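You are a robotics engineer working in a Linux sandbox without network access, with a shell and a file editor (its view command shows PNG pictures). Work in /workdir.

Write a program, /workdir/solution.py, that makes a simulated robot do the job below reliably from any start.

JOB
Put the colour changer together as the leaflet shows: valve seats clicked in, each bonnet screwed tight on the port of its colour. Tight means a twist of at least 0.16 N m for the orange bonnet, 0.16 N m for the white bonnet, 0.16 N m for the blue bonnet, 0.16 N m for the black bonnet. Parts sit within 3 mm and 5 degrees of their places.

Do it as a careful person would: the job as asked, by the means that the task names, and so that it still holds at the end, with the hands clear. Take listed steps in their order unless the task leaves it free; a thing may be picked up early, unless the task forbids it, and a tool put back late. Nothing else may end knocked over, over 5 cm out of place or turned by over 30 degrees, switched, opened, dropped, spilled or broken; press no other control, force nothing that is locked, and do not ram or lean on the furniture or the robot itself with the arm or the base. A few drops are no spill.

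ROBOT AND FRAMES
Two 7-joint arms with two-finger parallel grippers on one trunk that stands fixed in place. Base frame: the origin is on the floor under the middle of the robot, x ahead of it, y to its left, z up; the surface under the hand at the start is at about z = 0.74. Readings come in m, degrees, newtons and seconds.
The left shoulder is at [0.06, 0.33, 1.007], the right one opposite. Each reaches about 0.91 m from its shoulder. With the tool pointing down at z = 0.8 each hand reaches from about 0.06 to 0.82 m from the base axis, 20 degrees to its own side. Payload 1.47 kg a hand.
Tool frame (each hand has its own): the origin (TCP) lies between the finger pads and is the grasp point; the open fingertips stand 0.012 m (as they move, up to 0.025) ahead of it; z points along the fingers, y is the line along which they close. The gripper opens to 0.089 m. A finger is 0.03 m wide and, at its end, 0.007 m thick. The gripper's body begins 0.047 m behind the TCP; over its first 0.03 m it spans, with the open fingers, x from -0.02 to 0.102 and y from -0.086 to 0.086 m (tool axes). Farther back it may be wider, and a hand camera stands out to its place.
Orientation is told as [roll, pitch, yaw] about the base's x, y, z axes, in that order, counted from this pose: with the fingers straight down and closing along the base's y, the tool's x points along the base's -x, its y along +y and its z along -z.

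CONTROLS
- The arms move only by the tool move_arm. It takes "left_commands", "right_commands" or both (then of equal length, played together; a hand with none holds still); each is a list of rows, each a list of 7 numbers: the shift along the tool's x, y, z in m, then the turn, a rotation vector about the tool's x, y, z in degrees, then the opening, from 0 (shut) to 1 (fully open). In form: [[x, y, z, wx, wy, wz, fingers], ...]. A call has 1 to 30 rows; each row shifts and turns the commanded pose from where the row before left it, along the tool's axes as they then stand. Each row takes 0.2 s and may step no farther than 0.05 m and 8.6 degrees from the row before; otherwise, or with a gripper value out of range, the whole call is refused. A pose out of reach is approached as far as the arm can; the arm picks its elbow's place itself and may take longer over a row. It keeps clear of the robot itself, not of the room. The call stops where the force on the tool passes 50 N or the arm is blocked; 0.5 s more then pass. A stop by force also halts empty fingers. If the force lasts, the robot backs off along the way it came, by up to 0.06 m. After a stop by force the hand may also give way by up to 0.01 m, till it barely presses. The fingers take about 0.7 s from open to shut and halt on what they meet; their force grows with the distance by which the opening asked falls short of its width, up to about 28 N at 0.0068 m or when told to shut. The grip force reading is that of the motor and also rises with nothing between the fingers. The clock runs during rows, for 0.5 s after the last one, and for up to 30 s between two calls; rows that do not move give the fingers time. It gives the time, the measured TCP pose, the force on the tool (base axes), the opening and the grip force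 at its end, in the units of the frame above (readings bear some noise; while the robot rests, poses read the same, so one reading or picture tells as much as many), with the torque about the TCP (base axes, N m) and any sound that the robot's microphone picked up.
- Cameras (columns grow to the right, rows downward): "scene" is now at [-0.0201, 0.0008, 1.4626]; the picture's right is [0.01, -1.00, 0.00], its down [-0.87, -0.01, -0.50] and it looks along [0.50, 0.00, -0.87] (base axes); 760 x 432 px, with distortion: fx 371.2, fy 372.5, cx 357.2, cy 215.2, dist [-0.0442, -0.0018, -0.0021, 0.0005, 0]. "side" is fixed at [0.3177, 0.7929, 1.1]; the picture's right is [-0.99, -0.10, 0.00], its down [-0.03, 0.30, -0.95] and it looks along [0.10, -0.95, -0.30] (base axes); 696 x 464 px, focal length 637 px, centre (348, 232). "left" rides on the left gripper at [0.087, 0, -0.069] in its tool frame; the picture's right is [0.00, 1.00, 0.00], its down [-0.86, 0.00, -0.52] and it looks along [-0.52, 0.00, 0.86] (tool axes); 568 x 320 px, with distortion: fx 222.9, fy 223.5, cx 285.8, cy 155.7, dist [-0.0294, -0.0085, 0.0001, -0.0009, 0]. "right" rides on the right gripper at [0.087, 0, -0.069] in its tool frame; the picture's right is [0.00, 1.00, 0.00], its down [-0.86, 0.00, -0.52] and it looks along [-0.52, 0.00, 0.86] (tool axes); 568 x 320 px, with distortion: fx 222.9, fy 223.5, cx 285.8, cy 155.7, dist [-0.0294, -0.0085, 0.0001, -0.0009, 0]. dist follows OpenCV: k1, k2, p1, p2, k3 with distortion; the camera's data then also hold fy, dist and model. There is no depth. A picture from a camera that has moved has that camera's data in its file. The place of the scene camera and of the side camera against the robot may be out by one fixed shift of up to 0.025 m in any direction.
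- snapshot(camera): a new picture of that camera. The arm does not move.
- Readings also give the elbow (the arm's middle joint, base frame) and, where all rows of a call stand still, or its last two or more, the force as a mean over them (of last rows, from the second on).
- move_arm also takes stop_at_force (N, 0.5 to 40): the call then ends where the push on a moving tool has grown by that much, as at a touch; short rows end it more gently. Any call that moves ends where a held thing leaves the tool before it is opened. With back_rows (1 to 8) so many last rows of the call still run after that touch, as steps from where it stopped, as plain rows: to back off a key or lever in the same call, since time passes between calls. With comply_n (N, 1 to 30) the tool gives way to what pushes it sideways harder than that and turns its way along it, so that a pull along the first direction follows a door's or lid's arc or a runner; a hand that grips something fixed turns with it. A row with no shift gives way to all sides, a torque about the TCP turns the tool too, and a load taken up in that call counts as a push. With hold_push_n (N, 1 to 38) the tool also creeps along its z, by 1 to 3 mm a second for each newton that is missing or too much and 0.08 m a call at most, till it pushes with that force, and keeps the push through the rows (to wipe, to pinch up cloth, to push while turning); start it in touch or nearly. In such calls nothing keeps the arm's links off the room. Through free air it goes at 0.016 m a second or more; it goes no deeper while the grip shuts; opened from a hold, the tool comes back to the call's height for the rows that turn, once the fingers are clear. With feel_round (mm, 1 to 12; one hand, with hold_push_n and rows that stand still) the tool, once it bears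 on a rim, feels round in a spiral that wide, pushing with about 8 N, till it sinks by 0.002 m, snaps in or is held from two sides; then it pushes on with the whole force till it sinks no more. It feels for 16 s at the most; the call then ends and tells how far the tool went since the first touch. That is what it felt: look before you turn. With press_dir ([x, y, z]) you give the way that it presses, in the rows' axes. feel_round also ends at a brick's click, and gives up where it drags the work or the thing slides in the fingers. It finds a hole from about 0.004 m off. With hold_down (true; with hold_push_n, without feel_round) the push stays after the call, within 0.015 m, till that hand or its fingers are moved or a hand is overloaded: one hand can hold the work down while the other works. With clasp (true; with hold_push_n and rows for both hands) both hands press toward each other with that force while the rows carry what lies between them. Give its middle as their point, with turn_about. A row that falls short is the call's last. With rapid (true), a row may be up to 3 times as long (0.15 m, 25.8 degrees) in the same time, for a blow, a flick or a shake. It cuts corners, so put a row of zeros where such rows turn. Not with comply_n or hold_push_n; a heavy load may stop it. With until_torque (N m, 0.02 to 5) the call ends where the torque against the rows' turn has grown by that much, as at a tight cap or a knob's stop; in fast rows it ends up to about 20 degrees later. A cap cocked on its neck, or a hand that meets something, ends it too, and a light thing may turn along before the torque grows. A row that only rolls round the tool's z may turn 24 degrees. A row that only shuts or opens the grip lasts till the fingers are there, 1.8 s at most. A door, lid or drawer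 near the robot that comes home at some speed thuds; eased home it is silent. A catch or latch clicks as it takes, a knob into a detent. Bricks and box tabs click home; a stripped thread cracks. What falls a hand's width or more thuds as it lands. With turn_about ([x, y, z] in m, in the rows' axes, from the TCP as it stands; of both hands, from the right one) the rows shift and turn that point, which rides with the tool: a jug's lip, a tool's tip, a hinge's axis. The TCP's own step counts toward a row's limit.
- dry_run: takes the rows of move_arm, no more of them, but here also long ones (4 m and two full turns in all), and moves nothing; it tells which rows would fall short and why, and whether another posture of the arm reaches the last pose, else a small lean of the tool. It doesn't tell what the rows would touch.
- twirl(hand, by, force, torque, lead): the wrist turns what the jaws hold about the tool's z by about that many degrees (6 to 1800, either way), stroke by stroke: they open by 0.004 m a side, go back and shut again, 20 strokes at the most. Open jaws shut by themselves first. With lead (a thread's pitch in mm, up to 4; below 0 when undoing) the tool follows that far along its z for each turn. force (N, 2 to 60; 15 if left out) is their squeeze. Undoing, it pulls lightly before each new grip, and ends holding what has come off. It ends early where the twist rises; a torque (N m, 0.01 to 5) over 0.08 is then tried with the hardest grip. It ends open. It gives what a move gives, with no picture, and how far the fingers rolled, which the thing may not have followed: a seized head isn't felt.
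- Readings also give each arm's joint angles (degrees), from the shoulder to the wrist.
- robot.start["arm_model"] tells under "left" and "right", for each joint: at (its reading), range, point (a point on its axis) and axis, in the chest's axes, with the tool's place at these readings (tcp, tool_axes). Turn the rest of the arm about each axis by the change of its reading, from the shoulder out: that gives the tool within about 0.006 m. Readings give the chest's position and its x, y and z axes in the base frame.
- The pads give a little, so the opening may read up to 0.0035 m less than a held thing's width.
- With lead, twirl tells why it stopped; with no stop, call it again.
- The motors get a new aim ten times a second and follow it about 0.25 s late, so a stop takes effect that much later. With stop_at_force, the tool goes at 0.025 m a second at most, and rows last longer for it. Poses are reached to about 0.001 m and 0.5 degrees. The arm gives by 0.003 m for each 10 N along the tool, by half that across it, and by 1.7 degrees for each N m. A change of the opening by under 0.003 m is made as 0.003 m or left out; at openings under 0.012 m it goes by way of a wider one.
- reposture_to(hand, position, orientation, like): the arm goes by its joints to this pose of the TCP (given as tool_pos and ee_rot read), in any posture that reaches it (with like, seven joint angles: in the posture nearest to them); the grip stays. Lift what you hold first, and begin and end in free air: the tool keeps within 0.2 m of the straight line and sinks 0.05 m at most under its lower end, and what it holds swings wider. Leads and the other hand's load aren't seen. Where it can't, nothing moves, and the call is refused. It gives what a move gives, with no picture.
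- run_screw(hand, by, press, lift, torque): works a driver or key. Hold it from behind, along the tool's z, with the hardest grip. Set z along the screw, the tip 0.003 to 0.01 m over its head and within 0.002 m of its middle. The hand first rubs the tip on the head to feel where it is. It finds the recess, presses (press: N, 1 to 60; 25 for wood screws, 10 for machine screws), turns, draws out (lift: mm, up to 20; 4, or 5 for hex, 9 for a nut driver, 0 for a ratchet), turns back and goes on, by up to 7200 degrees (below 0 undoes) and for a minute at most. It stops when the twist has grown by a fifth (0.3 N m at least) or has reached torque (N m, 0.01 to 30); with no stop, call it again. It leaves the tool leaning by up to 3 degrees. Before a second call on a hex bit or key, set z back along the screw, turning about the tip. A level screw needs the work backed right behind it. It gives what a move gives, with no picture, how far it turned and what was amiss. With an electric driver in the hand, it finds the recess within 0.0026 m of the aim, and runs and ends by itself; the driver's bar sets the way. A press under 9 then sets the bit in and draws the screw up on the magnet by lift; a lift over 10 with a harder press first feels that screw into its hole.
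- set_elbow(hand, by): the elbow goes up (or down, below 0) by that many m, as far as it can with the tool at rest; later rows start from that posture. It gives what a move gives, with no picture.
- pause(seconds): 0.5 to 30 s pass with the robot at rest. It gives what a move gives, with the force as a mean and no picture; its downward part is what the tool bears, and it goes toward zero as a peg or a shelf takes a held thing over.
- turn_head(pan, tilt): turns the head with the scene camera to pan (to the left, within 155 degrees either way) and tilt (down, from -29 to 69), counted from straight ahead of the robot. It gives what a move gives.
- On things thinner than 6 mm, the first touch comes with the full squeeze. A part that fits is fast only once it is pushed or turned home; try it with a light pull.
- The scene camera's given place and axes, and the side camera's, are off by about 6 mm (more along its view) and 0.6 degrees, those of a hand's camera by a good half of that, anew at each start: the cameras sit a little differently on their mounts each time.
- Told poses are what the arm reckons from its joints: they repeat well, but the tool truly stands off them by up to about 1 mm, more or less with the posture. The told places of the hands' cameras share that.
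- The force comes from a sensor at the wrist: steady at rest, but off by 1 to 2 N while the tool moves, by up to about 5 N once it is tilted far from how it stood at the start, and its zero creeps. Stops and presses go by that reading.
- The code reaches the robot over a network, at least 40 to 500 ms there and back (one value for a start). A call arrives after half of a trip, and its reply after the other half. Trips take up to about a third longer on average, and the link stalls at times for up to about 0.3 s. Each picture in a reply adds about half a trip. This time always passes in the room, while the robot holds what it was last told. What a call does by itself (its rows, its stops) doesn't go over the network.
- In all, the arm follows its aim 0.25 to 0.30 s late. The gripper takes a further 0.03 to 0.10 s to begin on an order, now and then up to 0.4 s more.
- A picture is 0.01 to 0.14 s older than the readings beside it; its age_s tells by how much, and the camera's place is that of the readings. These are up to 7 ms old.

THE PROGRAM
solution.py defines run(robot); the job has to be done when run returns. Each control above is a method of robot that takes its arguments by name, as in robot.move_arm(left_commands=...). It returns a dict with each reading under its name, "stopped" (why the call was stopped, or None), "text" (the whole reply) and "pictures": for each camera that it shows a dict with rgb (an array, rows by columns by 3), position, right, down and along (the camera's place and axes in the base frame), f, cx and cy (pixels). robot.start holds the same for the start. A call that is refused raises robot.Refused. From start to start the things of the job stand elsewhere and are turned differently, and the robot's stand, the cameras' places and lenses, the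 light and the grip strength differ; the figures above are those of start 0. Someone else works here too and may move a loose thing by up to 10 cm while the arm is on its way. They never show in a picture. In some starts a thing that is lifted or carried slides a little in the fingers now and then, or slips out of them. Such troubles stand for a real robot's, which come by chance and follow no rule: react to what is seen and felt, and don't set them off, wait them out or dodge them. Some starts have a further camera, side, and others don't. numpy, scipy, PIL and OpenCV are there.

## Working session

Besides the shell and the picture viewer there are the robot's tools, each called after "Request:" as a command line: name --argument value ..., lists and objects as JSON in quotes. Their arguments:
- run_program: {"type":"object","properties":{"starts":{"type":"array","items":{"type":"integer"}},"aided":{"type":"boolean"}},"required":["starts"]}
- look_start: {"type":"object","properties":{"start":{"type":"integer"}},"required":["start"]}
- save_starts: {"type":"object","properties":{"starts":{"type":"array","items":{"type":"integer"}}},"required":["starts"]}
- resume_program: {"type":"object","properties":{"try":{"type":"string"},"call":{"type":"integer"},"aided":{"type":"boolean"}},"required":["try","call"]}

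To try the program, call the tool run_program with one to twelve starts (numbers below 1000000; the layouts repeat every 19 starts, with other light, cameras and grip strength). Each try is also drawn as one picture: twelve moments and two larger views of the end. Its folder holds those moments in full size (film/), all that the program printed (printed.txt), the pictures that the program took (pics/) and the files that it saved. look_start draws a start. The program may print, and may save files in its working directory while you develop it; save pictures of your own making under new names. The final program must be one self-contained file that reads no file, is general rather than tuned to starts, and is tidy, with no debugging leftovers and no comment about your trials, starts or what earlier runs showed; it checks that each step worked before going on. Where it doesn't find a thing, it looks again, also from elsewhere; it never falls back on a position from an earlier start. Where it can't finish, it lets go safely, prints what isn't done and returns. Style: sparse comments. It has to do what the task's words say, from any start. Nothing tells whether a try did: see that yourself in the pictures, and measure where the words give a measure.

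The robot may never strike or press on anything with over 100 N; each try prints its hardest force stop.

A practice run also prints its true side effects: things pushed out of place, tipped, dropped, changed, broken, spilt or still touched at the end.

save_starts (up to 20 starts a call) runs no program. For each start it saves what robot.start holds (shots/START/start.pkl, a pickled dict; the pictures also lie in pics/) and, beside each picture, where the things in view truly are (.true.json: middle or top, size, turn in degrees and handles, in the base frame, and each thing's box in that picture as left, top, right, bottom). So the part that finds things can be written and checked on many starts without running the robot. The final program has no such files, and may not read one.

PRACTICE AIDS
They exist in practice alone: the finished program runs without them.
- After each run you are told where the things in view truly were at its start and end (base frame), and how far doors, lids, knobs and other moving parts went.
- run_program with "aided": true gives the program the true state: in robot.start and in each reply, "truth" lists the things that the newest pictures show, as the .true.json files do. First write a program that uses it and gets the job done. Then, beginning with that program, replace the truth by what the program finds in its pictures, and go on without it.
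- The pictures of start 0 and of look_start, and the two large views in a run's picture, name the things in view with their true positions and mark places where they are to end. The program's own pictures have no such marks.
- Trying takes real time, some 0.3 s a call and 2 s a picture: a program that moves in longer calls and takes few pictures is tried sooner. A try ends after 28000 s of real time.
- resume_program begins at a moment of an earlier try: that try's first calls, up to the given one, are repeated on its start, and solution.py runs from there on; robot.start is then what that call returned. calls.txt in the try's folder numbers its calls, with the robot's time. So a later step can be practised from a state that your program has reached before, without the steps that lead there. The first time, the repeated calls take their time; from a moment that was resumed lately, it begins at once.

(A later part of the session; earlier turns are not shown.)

View /workdir/v/a.png

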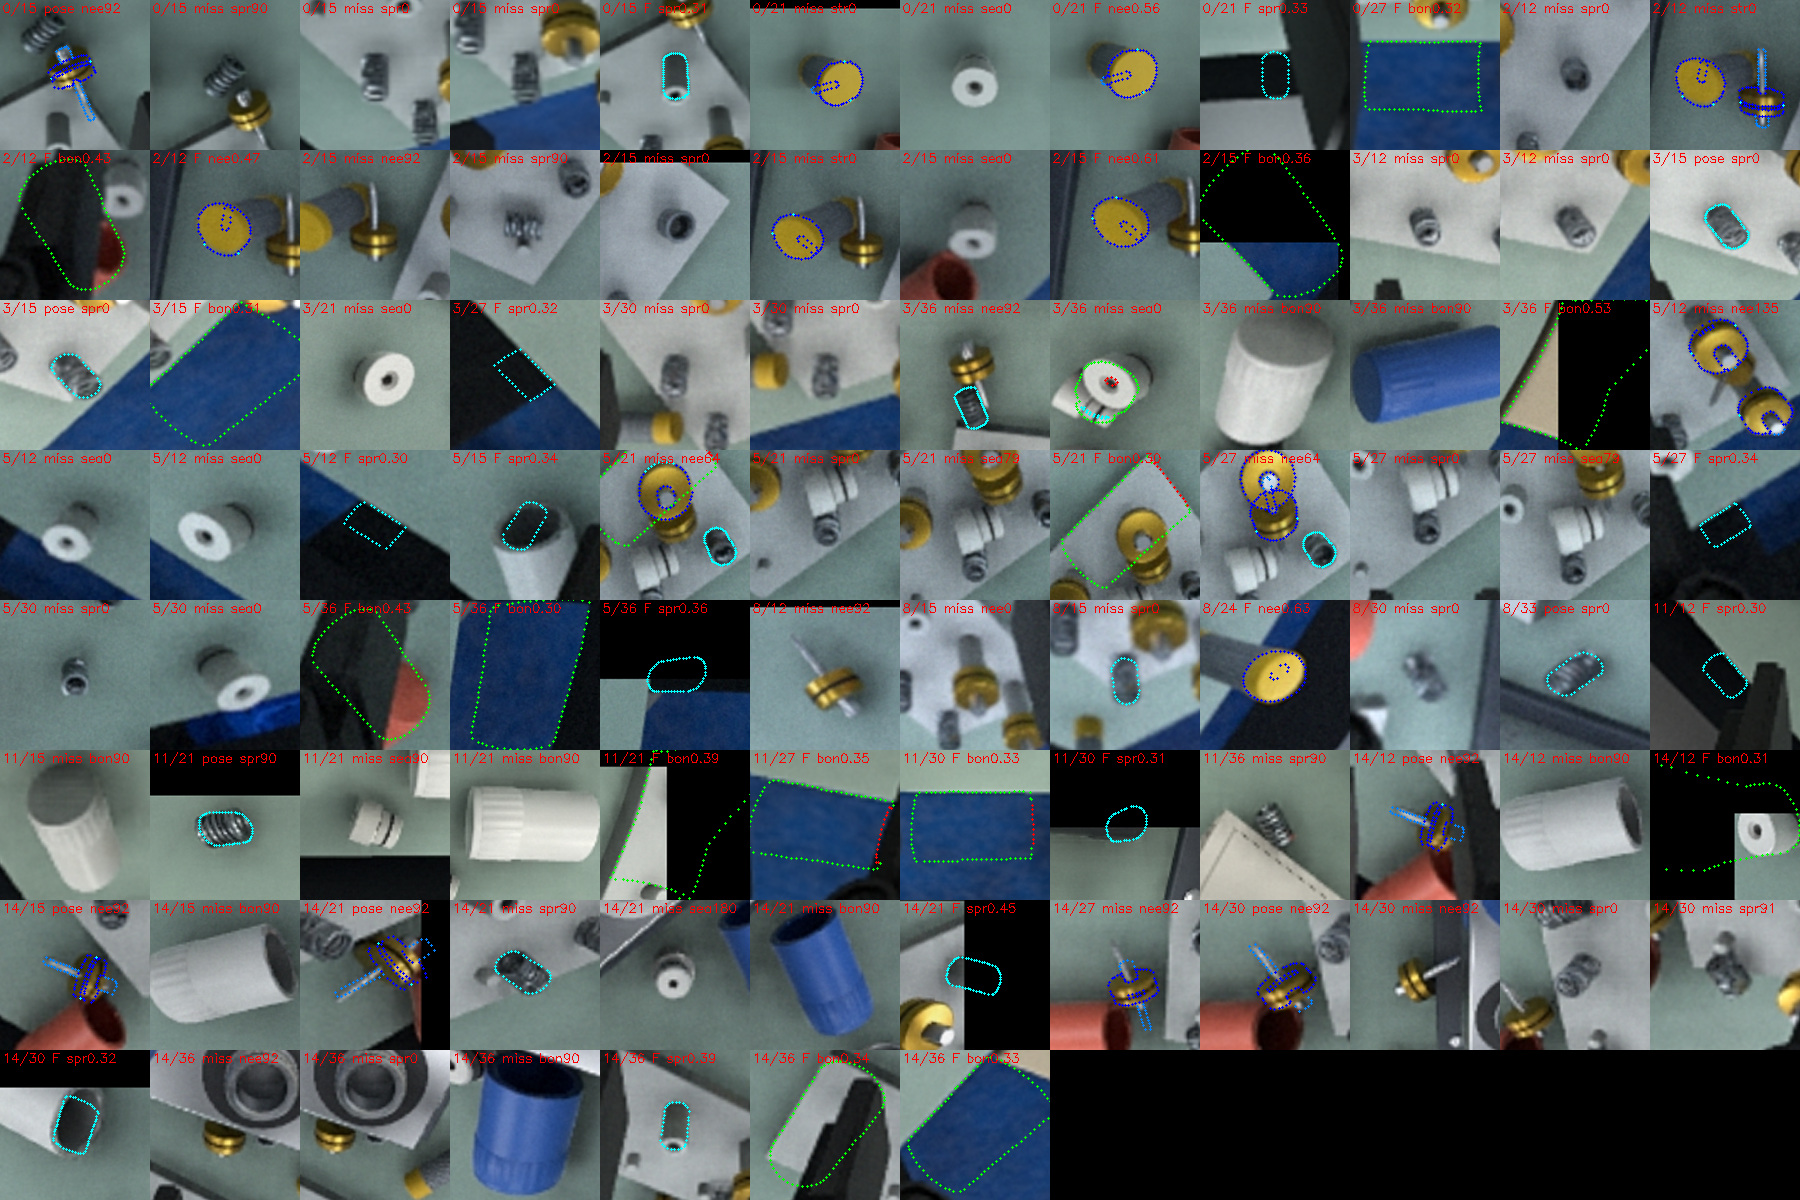

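```bash
cd /workdir; ls; cat build.sh; wc -l src/*.py
```

```text
build.sh
cal.pkl
cam.py
col1.py
common.py
dev.py
full.py
kin.py
lib0.py
mfind.py
mont.py
pics
pl.sh
probe.py
probe2.py
runs
shots
solution.py
src
start0
t1.py
t2.py
t3.py
t4.py
t5.py
t6.py
t7.py
tr.py
v
#!/bin/bash
cd /workdir; cat src/*.py > ${1:-full.py}
  131 src/10_base.py
  336 src/20_vision.py
  136 src/30_scene.py
  214 src/40_arm.py
  195 src/50_world.py
  241 src/60_plan.py
  162 src/70_job.py
 1415 total
```

```bash
cd /workdir; cat src/10_base.py src/20_vision.py
```

```text
"""Assembles the colour changer: seats, needles, springs, strainer, bonnets."""
import copy
import functools
import itertools
from dataclasses import dataclass, field

import cv2
import numpy as np
from scipy.spatial.transform import Rotation

MM = 0.001
UP = np.array([0.0, 0.0, 1.0])
TABLE = 0.74
BLOCK_TOP = TABLE + 48 * MM
NECK_TOP = TABLE + 60 * MM
STAND_TOP = TABLE + 10 * MM
PORTS = {"orange": 93 * MM, "white": 31 * MM, "blue": -31 * MM, "black": -93 * MM}
LEAFLET_LEAN = np.radians(28)

ANY, HOLE, WHITE, BLACK, STEEL, ORANGE, BLUE, YELLOW, BENCH = range(9)
PAINT = {"orange": ORANGE, "white": WHITE, "blue": BLUE, "black": BLACK}


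@dataclass(frozen=True, eq=False)
class Kind:
    """A part that is round about its axis. Lengths in mm from its middle, upward as fitted."""
    name: str
    tubes: tuple        # (bottom, top, radius, bore radius, colour)
    colour: int
    girth: float        # the radius that the fingers meet
    hold: tuple         # (bottom, top) of the stretch that the pads take
    bite: float         # how far the fingertips reach down that stretch
    home: float         # height of its middle over the table when fitted
    lying: tuple        # (height of its middle, slope of its axis in degrees) at rest
    count: int = 1

    @property
    def radius(self):
        return self.girth * MM

    @property
    def half(self):
        return max(t[1] for t in self.tubes) * MM


SEAT = Kind("valve seat",
            ((0, 12, 11.5, 2.3, WHITE), (-5.5, 0, 8.8, 2.3, WHITE), (-7.4, -5.5, 8.8, 2.3, BLACK),
             (-12, -7.4, 8.8, 2.3, WHITE)),
            WHITE, 11.5, (0, 12), 8, 60, ((11.5, 0), (10, 11)), 3)
NEEDLE = Kind("piston needle",
              ((-20, 2, 1.6, 0, STEEL), (2, 5.7, 11.3, 0, YELLOW), (5.7, 7.4, 11.3, 0, BLACK),
               (7.4, 11, 11.3, 0, YELLOW), (11, 20, 3.4, 0, STEEL)),
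              YELLOW, 11.5, (2, 11), 7.5, 70, ((11.3, -2), (9.5, 25), (16, -45)), 3)
SPRING = Kind("valve spring", ((-10, 10, 6.5, 0, BLACK),), BLACK, 7.5, (-10, 10), 9, 91.5, ((7.5, 0),), 3)
STRAINER = Kind("paint strainer",
                ((-26, -14.2, 8.6, 0, YELLOW), (-14.2, 20, 8.5, 0, STEEL), (20, 26, 8.6, 0, YELLOW)),
                YELLOW, 8.8, (-26, 26), 14, 74, ((8.8, 0),))
BONNETS = {name: Kind(name + " bonnet",
                      ((-29.5, 8, 17, 14, paint), (8, 25, 17.6, 14, paint), (25, 26, 17.5, 0, HOLE),
                       (25.01, 29.5, 17.6, 0, paint)),
                      paint, 17.5, (8, 29.5), 18, 77.5, ((17.5, 0),))
           for name, paint in PAINT.items()}
KINDS = (*BONNETS.values(), STRAINER, NEEDLE, SEAT, SPRING)


@dataclass(eq=False)
class Part:
    kind: Kind
    centre: np.ndarray
    axis: np.ndarray
    score: float = 0.0
    sunk_to: float = 0.0    # the height below which it is hidden in a post or a port

    @property
    def tilt(self):
        return np.degrees(np.arccos(np.clip(self.axis[2], -1, 1)))

    @property
    def merit(self):
        """Its score, less an allowance for resting in an unusual way."""
        if self.kind in BONNETS.values() or self.tilt < 5:
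            return self.score + 0.12 * (self.sunk_to > 0)
        return self.score - (0.06 if self.tilt < 110 else 0.12)

    def at(self, height_mm):
        return self.centre + self.axis * height_mm * MM


def unit(v):
    return v / (np.linalg.norm(v, axis=-1, keepdims=True) + 1e-12)


def ramp(x, zero, one):
    return np.clip((x - zero) / (one - zero), 0, 1)


def heading(degrees, slope=0.0):
    a, b = np.radians(degrees), np.radians(slope)
    return np.array([np.cos(a) * np.cos(b), np.sin(a) * np.cos(b), np.sin(b)])


def spin(vector):
    return cv2.Rodrigues(np.asarray(vector, float))[0]


def frame(z, toward_x):
    """Axes as columns, with this z and with x as near as can be to toward_x."""
    x = toward_x - z * (toward_x @ z)
    if x @ x < 1e-10:
        x = np.cross(z, [0.3, 0.8, 0.52])
    x = unit(x)
    return np.column_stack([x, np.cross(z, x), z])


def angle_between(a, b):
    return np.degrees(np.arccos(np.clip((np.trace(a.T @ b) - 1) / 2, -1, 1)))


def solve(residuals, spread, start=None, rounds=4):
    """Robust least squares on pixel residuals; spread is each unknown's prior width about zero."""
    spread = np.asarray(spread, float)
    x = np.zeros(len(spread)) if start is None else start / spread
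    step = np.minimum(1e-4 / spread, 1)
    for _ in range(rounds):
        r, w = residuals(x * spread)
        J = np.array([(residuals((x + h * e) * spread)[0] - r) / h
                      for h, e in zip(step, np.eye(len(x)))]).T
        scale = max(0.4, 1.5 * np.median(np.abs(r[w > 0.1]))) if (w > 0.1).any() else 1
        w = w / (1 + (r / scale) ** 2) ** 2
        x = x - np.linalg.solve(J.T @ (J * w[:, None]) + np.eye(len(x)), J.T @ (w * r) + x)
    return x * spread


# ---------------------------------------------------------------- pictures

@dataclass
class Outline:
    """Points on visible edges, the way across each edge, and the colours behind and ahead."""
    points: np.ndarray
    across: np.ndarray
    inner: np.ndarray
    outer: np.ndarray

    def moved(self, rotation, shift):
        return Outline(self.points @ rotation.T + shift, self.across @ rotation.T, self.inner, self.outer)

    def only(self, keep):
        return Outline(self.points[keep], self.across[keep], self.inner[keep], self.outer[keep])


def joined(outlines):
    return Outline(*(np.concatenate([getattr(o, name) for o in outlines])
                     for name in ("points", "across", "inner", "outer")))


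def circle(count):
    a = (np.arange(count) + 0.5) * 2 * np.pi / count
    return np.column_stack([np.cos(a), np.sin(a), 0 * a])


def straight_edge(a, b, count, inner, outer=ANY):
    """A level edge from a to b, with the inner colour on its left."""
    points = a + (b - a) * ((np.arange(count) + 0.5) / count)[:, None]
    return Outline(points, np.tile(unit(np.cross(b - a, UP)), (count, 1)),
                   np.full(count, inner), np.full(count, outer))


def first_hit(kind, origins, way):
    """Colour and depth at which parallel rays meet a part, in its own frame and in mm."""
    depth, colour = np.full(len(origins), np.inf), np.full(len(origins), ANY)
    a, b = way[:2] @ way[:2], origins[:, :2] @ way[:2]
    for low, high, radius, bore, paint in kind.tubes:
        hits = []
        for r, sign, seen in ((radius, -1, paint), (bore, 1, HOLE)):
            disc = b * b - a * ((origins[:, :2] ** 2).sum(1) - r * r)
            t = (-b + sign * np.sqrt(np.abs(disc))) / a
            z = origins[:, 2] + t * way[2]
            hits.append((t, (disc > 0) & (z >= low) & (z <= high) & (r > 0), seen))
        for z in (low, high):
            t = (z - origins[:, 2]) / way[2]
            r = np.linalg.norm(origins[:, :2] + t[:, None] * way[:2], axis=1)
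            hits.append((t, (r >= bore) & (r <= radius), paint))
        for t, ok, seen in hits:
            ok = ok & (t < depth)
            depth[ok], colour[ok] = t[ok], seen
    return colour, depth


@functools.lru_cache(maxsize=None)
def template(kind, view_angle, gap):
    """A part's outline when looked at view_angle from its axis, with edges told apart over gap mm."""
    way = heading(0, 90 - view_angle)
    pitch = max(1.2 * gap, kind.radius / MM / 7)
    points, along = [], []
    for low, high, radius, bore, _ in kind.tubes:
        for r, z in itertools.product((radius, bore) if bore else (radius,), (low, high)):
            ring = circle(max(6, int(2 * np.pi * r / pitch)))
            points.append(ring * r + UP * z)
            along.append(np.cross(UP, ring))
        count = int(round((high - low) * way[0] / pitch))
        for side in (-radius, radius) if count else ():
            z = low + (high - low) * (np.arange(count) + 0.5) / count
            points.append(np.column_stack([0 * z, 0 * z + side, z]))
            along.append(np.tile(UP, (count, 1)))
    points, across = np.concatenate(points), np.cross(way, np.concatenate(along))
    length = np.linalg.norm(across, axis=1)
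    across = unit(across)
    (a, depth_a), (b, depth_b) = (first_hit(kind, points + s * gap * across, way) for s in (-1, 1))
    (near_a, da), (near_b, db) = (first_hit(kind, points + s * 0.01 * across, way) for s in (-1, 1))
    keep = (a != b) & (near_a != near_b) & (np.minimum(da, db) > -2.5) & (length > 0.15)
    swap = a < b
    keep &= np.maximum(a, b) > HOLE
    across[swap] *= -1
    found = Outline(points * MM, across, np.maximum(a, b), np.minimum(a, b)).only(keep)
    flat = found.points / MM - np.outer(found.points / MM @ way, way)
    chosen = []
    for i in range(len(flat)):
        if all(np.linalg.norm(flat[chosen] - flat[i], axis=1) + 2 * pitch *
               (found.across[chosen] @ found.across[i] < 0) > 0.7 * pitch):
            chosen.append(i)
    return found.only(chosen)


def bench_colour(rgb):
    """The median of the greenish grey pixels, or None where there are too few."""
    v = cv2.blur(rgb, (5, 5))[::3, ::3].reshape(-1, 3).astype(float) + 1
    green = np.log(v[:, 1]) - 0.5 * np.log(v[:, 0] * v[:, 2])
    v = v[(green > 0.05) & (green < 0.22) & (v[:, 1] > 60) & (np.abs(np.log(v[:, 0] / v[:, 2]) + 0.1) < 0.25)]
    return np.median(v, 0) if len(v) > 500 else None


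def colour_gates(shade):
    """How well each pixel suits each colour; shade is the log of its ratio to the bench."""
    light = shade[..., 1]
    red, blue = shade[..., 0] - light, shade[..., 2] - light
    grey = ramp(np.hypot(red - 0.15, blue - 0.05), 0.42, 0.26)
    bench = ramp(np.hypot(red, blue), 0.13, 0.06) * ramp(light, -0.8, -0.5) * ramp(light, 0.4, 0.25)
    gates = {ANY: 1 + 0 * light, HOLE: 1 + 0 * light, BENCH: bench,
             WHITE: grey * ramp(light, -0.45, -0.1) * ramp(red + 0.3 * np.maximum(light, 0), 0.04, 0.11),
             BLACK: ramp(np.hypot(red - 0.1, blue - 0.1), 0.55, 0.35) * ramp(light, -0.2, -0.55) * (1 - 0.7 * bench),
             STEEL: grey * ramp(red + blue, 0.05, 0.16),
             ORANGE: ramp(red, 0.35, 0.55) * ramp(blue, -0.7, -0.45),
             BLUE: ramp(blue - red, 0.35, 0.7) * ramp(shade[..., 2], -0.7, -0.35),
             YELLOW: ramp(blue, -0.25, -0.55) * ramp(red, 0.1, 0.22) * ramp(red + 0.6 * blue, 0.45, 0.2)}
    return np.concatenate([gates[c] for c in sorted(gates)]).astype(np.float32)


def lookup(image, uv):
    flat = uv.reshape(-1, uv.shape[-2], 2).astype(np.float32)
    out = cv2.remap(image, flat, None, cv2.INTER_LINEAR, borderMode=cv2.BORDER_CONSTANT)
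    return out.reshape(uv.shape[:-1] + image.shape[2:])


class View:
    """One picture with its camera."""

    def __init__(self, picture, bench):
        self.rgb = picture["rgb"]
        self.bench = bench
        self.height, self.width = self.rgb.shape[:2]
        self.focal = np.array([picture["f"], picture.get("fy", picture["f"])])
        self.middle = np.array([picture["cx"], picture["cy"]])
        self.dist = np.array(picture.get("dist", np.zeros(5)), float)
        u, _, vt = np.linalg.svd(np.column_stack([picture["right"], picture["down"], picture["along"]]))
        self.told = np.array(picture["position"], float), u @ vt
        self.mount(np.zeros(6))
        self.clear = np.zeros((self.height, self.width), np.float32)
        self.clear[1:-1, 1:-1] = 1
        self.layers, self.dulled = {}, None

    def suited_to(self, kind):
        """For the spring, the picture without the glints on its coils."""
        if kind is not SPRING:
            return self
        if self.dulled is None:
            self.dulled = copy.copy(self)
            self.dulled.rgb = cv2.morphologyEx(self.rgb, cv2.MORPH_OPEN, cv2.getStructuringElement(cv2.MORPH_ELLIPSE, (5, 5)))
            self.dulled.layers, self.dulled.dulled = {}, self.dulled
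        return self.dulled

    def mount(self, error):
        """Sets the camera's shift and turn from its told place, in its own axes."""
        place, axes = self.told
        self.place, self.axes = place + axes @ error[:3], axes @ spin(error[3:])

    def pixels(self, points):
        q = (points - self.place) @ self.axes
        depth = np.maximum(q[..., 2], 0.005)
        x, y = q[..., 0] / depth, q[..., 1] / depth
        r = np.minimum(x * x + y * y, 3.2)
        k1, k2, p1, p2, k3 = self.dist
        g = 1 + r * (k1 + r * (k2 + r * k3))
        return np.stack([x * g + np.clip(2 * p1 * x * y + p2 * (r + 2 * x * x), -0.1, 0.1),
                         y * g + np.clip(p1 * (r + 2 * y * y) + 2 * p2 * x * y, -0.1, 0.1)],
                        -1) * self.focal + self.middle

    def on_level(self, uv, z):
        flat = cv2.undistortPoints(((uv - self.middle) / self.focal).reshape(-1, 1, 2), np.eye(3), self.dist)
        ray = np.column_stack([flat[:, 0], np.ones(len(flat))]).reshape(uv.shape[:-1] + (3,)) @ self.axes.T
        return self.place + ray * ((z - self.place[2]) / np.minimum(ray[..., 2], -0.05))[..., None]

    def pixel_size(self, point):
        return np.sqrt(max((point - self.place) @ self.axes[:, 2], 0.02)
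                       * np.linalg.norm(point - self.place)) / self.focal[0]

    def cover(self, mask, points, value):
        hull = cv2.convexHull(np.clip(self.pixels(points), -5000, 5000).round().astype(np.int32))
        cv2.fillConvexPoly(mask, hull, value)

    def layer(self, gap):
        """Shade and colour gates, smoothed to suit samples gap pixels either side of an edge."""
        if gap not in self.layers:
            smooth = cv2.GaussianBlur(self.rgb.astype(np.float32), (0, 0), 0.5 * gap)
            shade = np.log((smooth + 6) / (self.bench + 6)).astype(np.float32)
            self.layers[gap] = shade, colour_gates(shade)
        return self.layers[gap]

    def gate(self, colour, gap):
        return self.layer(gap)[1][colour * self.height:(colour + 1) * self.height]

    def project(self, outline):
        uv = self.pixels(outline.points)
        tangent = np.cross(outline.across, outline.points - self.place)
        level = np.abs(outline.across[:, 2]) < 1e-9
        tangent[level] = np.cross(outline.across[level], UP)
        step = self.pixels(outline.points + 0.2 * MM * unit(tangent)) - uv
        normal = unit(step[:, ::-1] * [1, -1])
        side = ((self.pixels(outline.points + 0.2 * MM * outline.across) - uv) * normal).sum(1)
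        return uv, normal * np.where(side < 0, -1, 1)[:, None]

    def evidence(self, outline, uv, normal, gap):
        """For each edge sample: how well the colours suit, the contrast, and whether it is in sight."""
        shade, gates = self.layer(gap)
        a, b = uv - gap * normal, uv + gap * normal
        seen = lookup(self.clear, a) * lookup(self.clear, b)
        change = lookup(shade, a) - lookup(shade, b)
        light = change.mean(-1)
        tint = np.hypot(change[..., 0] - change[..., 1], change[..., 2] - change[..., 1])
        contrast = np.where(outline.outer == HOLE, np.maximum(light, 0),
                            np.where(outline.inner == BLACK, np.maximum(-light, 0), np.hypot(light, 1.3 * tint)))
        rows = np.array([0.0, self.height])
        inner, outer = outline.inner[:, None] * rows, outline.outer[:, None] * rows
        suits = lookup(gates, a + inner) * np.where(outline.outer == ANY, 1 - 0.5 * lookup(gates, b + inner),
                                                    0.4 + 0.6 * lookup(gates, b + outer))
        return suits * seen, contrast, seen

    def match(self, outline, gap=1.3, shifts=np.zeros((1, 2)), hidden=0.25):
        """How well the picture shows an outline, from 0 to 1, at each shift in pixels."""
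        uv, normal = self.project(outline)
        suits, contrast, seen = self.evidence(outline, uv + shifts[:, None], normal, gap)
        good = suits * contrast / (contrast + 0.15)
        return (good.sum(-1) + hidden * 0.5 * (1 - seen).sum(-1)) / (
            seen.sum(-1) + hidden * 2 * (1 - seen).sum(-1) + 1e-6)

    def edges(self, outline, reach):
        """The nearby edge in the picture for each outline point: its pixel, its normal and a weight."""
        uv, normal = self.project(outline)
        offsets = np.arange(-reach - 1, reach + 1.01, 0.5)
        line = uv + offsets[:, None, None] * normal
        suits, contrast, _ = self.evidence(outline, line, normal, 1.3)
        strength = (suits + 0.02) * contrast * (1 - 0.5 * (offsets / (reach + 1)) ** 2)[:, None]
        best, index = strength.argmax(0), np.arange(len(uv))
        smooth = cv2.GaussianBlur(self.rgb.astype(np.float32), (0, 0), 0.6)
        slope = np.linalg.norm(lookup(smooth, line - 0.7 * normal) - lookup(smooth, line + 0.7 * normal), axis=-1)
        pull = slope ** 3 * np.exp(-0.5 * ((offsets[:, None] - offsets[best]) / 1.3) ** 2) + 1e-9
        offset = (pull * offsets[:, None]).sum(0) / pull.sum(0)
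        weight = suits[best, index] * ramp(contrast[best, index], 0.05, 0.35) * (np.abs(offset) < reach + 0.5)
        return uv + offset[:, None] * normal, normal, weight

    def outline_of(self, part, gap=1.3):
        way = unit(part.centre - self.place)
        view_angle = 3 * int(np.degrees(np.arccos(np.clip(way @ part.axis, -1, 1))) // 3) + 1.5
        gap_mm = 1.5 ** round(np.log(gap * self.pixel_size(part.centre) / MM) / np.log(1.5))
        outline = template(part.kind, view_angle, gap_mm).moved(frame(part.axis, way), part.centre)
        return outline.only(outline.points[:, 2] > part.sunk_to)

    def score(self, part):
        """How well a part shows, with weight on its weakest side."""
        view, outline = self.suited_to(part.kind), self.outline_of(part)
        uv, normal = view.project(outline)
        suits, contrast, seen = (e[0] for e in view.evidence(outline, uv[None], normal, 1.3))
        good = suits * contrast / (contrast + 0.15)
        mean = (good.sum() + 0.12 * (1 - seen).sum()) / (seen.sum() + 0.5 * (1 - seen).sum() + 1e-6)
        sides = (circle(8)[:, :2] @ normal.T > 0.75) * (outline.outer == ANY)
        weakest = np.sort((sides @ good + mean) / (sides @ seen + 1))[:2].mean()
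        return float(0.6 * mean + 0.4 * min(weakest, mean))


def refine(part, views, height=0.7 * MM, slope=0.01, reaches=(4, 2, 1.5)):
    """Fits a part to the edges; height and slope say how far it may leave its assumed rest."""
    axes = frame(part.axis, UP)
    upright = abs(part.axis[2]) > 0.95
    spread = [0.01, 0.01, height, slope if upright else 0.3, slope]

    def posed(x):
        return Part(part.kind, part.centre + x[:3], spin(axes[:, :2] @ x[3:]) @ part.axis, 0.0, part.sunk_to)

    x = np.zeros(5)
    for reach in reaches:
        now = posed(x)
        back = spin(axes[:, :2] @ x[3:])
        sights = []
        for view in views:
            outline = view.outline_of(now)
            sights.append((view, (outline.points - now.centre) @ back, *view.suited_to(part.kind).edges(outline, reach)))

        def residuals(y):
            turned = spin(axes[:, :2] @ y[3:])
            r = [((v.pixels(p @ turned.T + part.centre + y[:3]) - uv) * n).sum(1) for v, p, uv, n, _ in sights]
            return np.concatenate(r), np.concatenate([s[4] for s in sights])

        x = solve(residuals, spread, x, 3)
    fitted = posed(x)
    fitted.score = float(np.mean([view.score(fitted) for view in views]))
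    return fitted


def rests(kind, floor):
    """The ways a part can rest on a level surface, as (height of its middle, axis)."""
    poses = [(floor + kind.half, axis) for axis in {NEEDLE: (), SPRING: (UP,)}.get(kind, (UP, -UP))]
    step = 15 if kind.half > 15 * MM else 30
    for height, slope in kind.lying:
        poses += [(floor + height * MM, heading(a, slope)) for a in range(0, 180 if kind is SPRING else 360, step)]
    return poses


def search(view, kind, uv, poses, best=3):
    """The best fits of a part whose middle lies near a pixel."""
    view = view.suited_to(kind)
    size = view.pixel_size(view.on_level(uv, poses[0][0]))
    gap = 1.3 * 2 ** max(0, round(np.log2(max(kind.radius, 0.6 * kind.half) / size / 7)))
    span = kind.half if kind in (STRAINER, NEEDLE) else 0.7 * kind.radius
    steps = np.arange(-int(span / size / gap) - 1, int(span / size / gap) + 2) * gap
    shifts = np.array(list(itertools.product(steps, steps)))
    found = []
    for z, axis in poses:
        fit = view.match(view.outline_of(Part(kind, view.on_level(uv, z), axis), gap), gap, shifts)
        found.append((fit.max() + 0.08 * (axis[2] > 0.95), z, axis, shifts[fit.argmax()]))
    found.sort(key=lambda f: -f[0])
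    chosen = []
    for fit, z, axis, shift in found:
        if fit > 0.2 and len(chosen) < best and all(axis @ p.axis < 0.75 or abs(z - p.centre[2]) > 7 * MM
                                                    for p in chosen):
            chosen.append(Part(kind, view.on_level(uv + shift, z), axis))
    return sorted((refine(p, [view], reaches=(1.5 * gap, 2, 1.5)) for p in chosen), key=lambda p: -p.merit)


def seeds(view, kind, allowed, count):
    """Pixels at the middle of patches of a part's colour and of about its size."""
    gate = view.suited_to(kind).gate(kind.colour, 1.3) * allowed
    rows, columns = np.mgrid[:view.height:8, :view.width:8]
    ground = view.on_level(np.stack([columns, rows], -1).astype(float), TABLE + 0.02) - view.place
    size = np.sqrt(np.maximum(ground @ view.axes[:, 2], 0.02) * np.linalg.norm(ground, axis=-1))
    radius = cv2.resize(kind.radius * view.focal[0] / size, (view.width, view.height))
    response = np.zeros_like(gate)
    for r in 2.0 * 1.5 ** np.arange(8):
        here = (radius > r / 1.23) & (radius <= r * 1.23)
        if (here & (gate > 0.3)).any():
            blob = cv2.GaussianBlur(gate, (0, 0), 0.6 * r) - cv2.GaussianBlur(gate, (0, 0), 1.5 * r)
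            response[here] = blob[here]
    found = []
    response *= allowed
    while len(found) < count and response.max() > 0.1:
        row, column = np.unravel_index(response.argmax(), response.shape)
        found.append(np.array([column, row], float))
        cv2.circle(response, (int(column), int(row)), int(1.5 * radius[row, column]) + 1, 0, -1)
    return found
```

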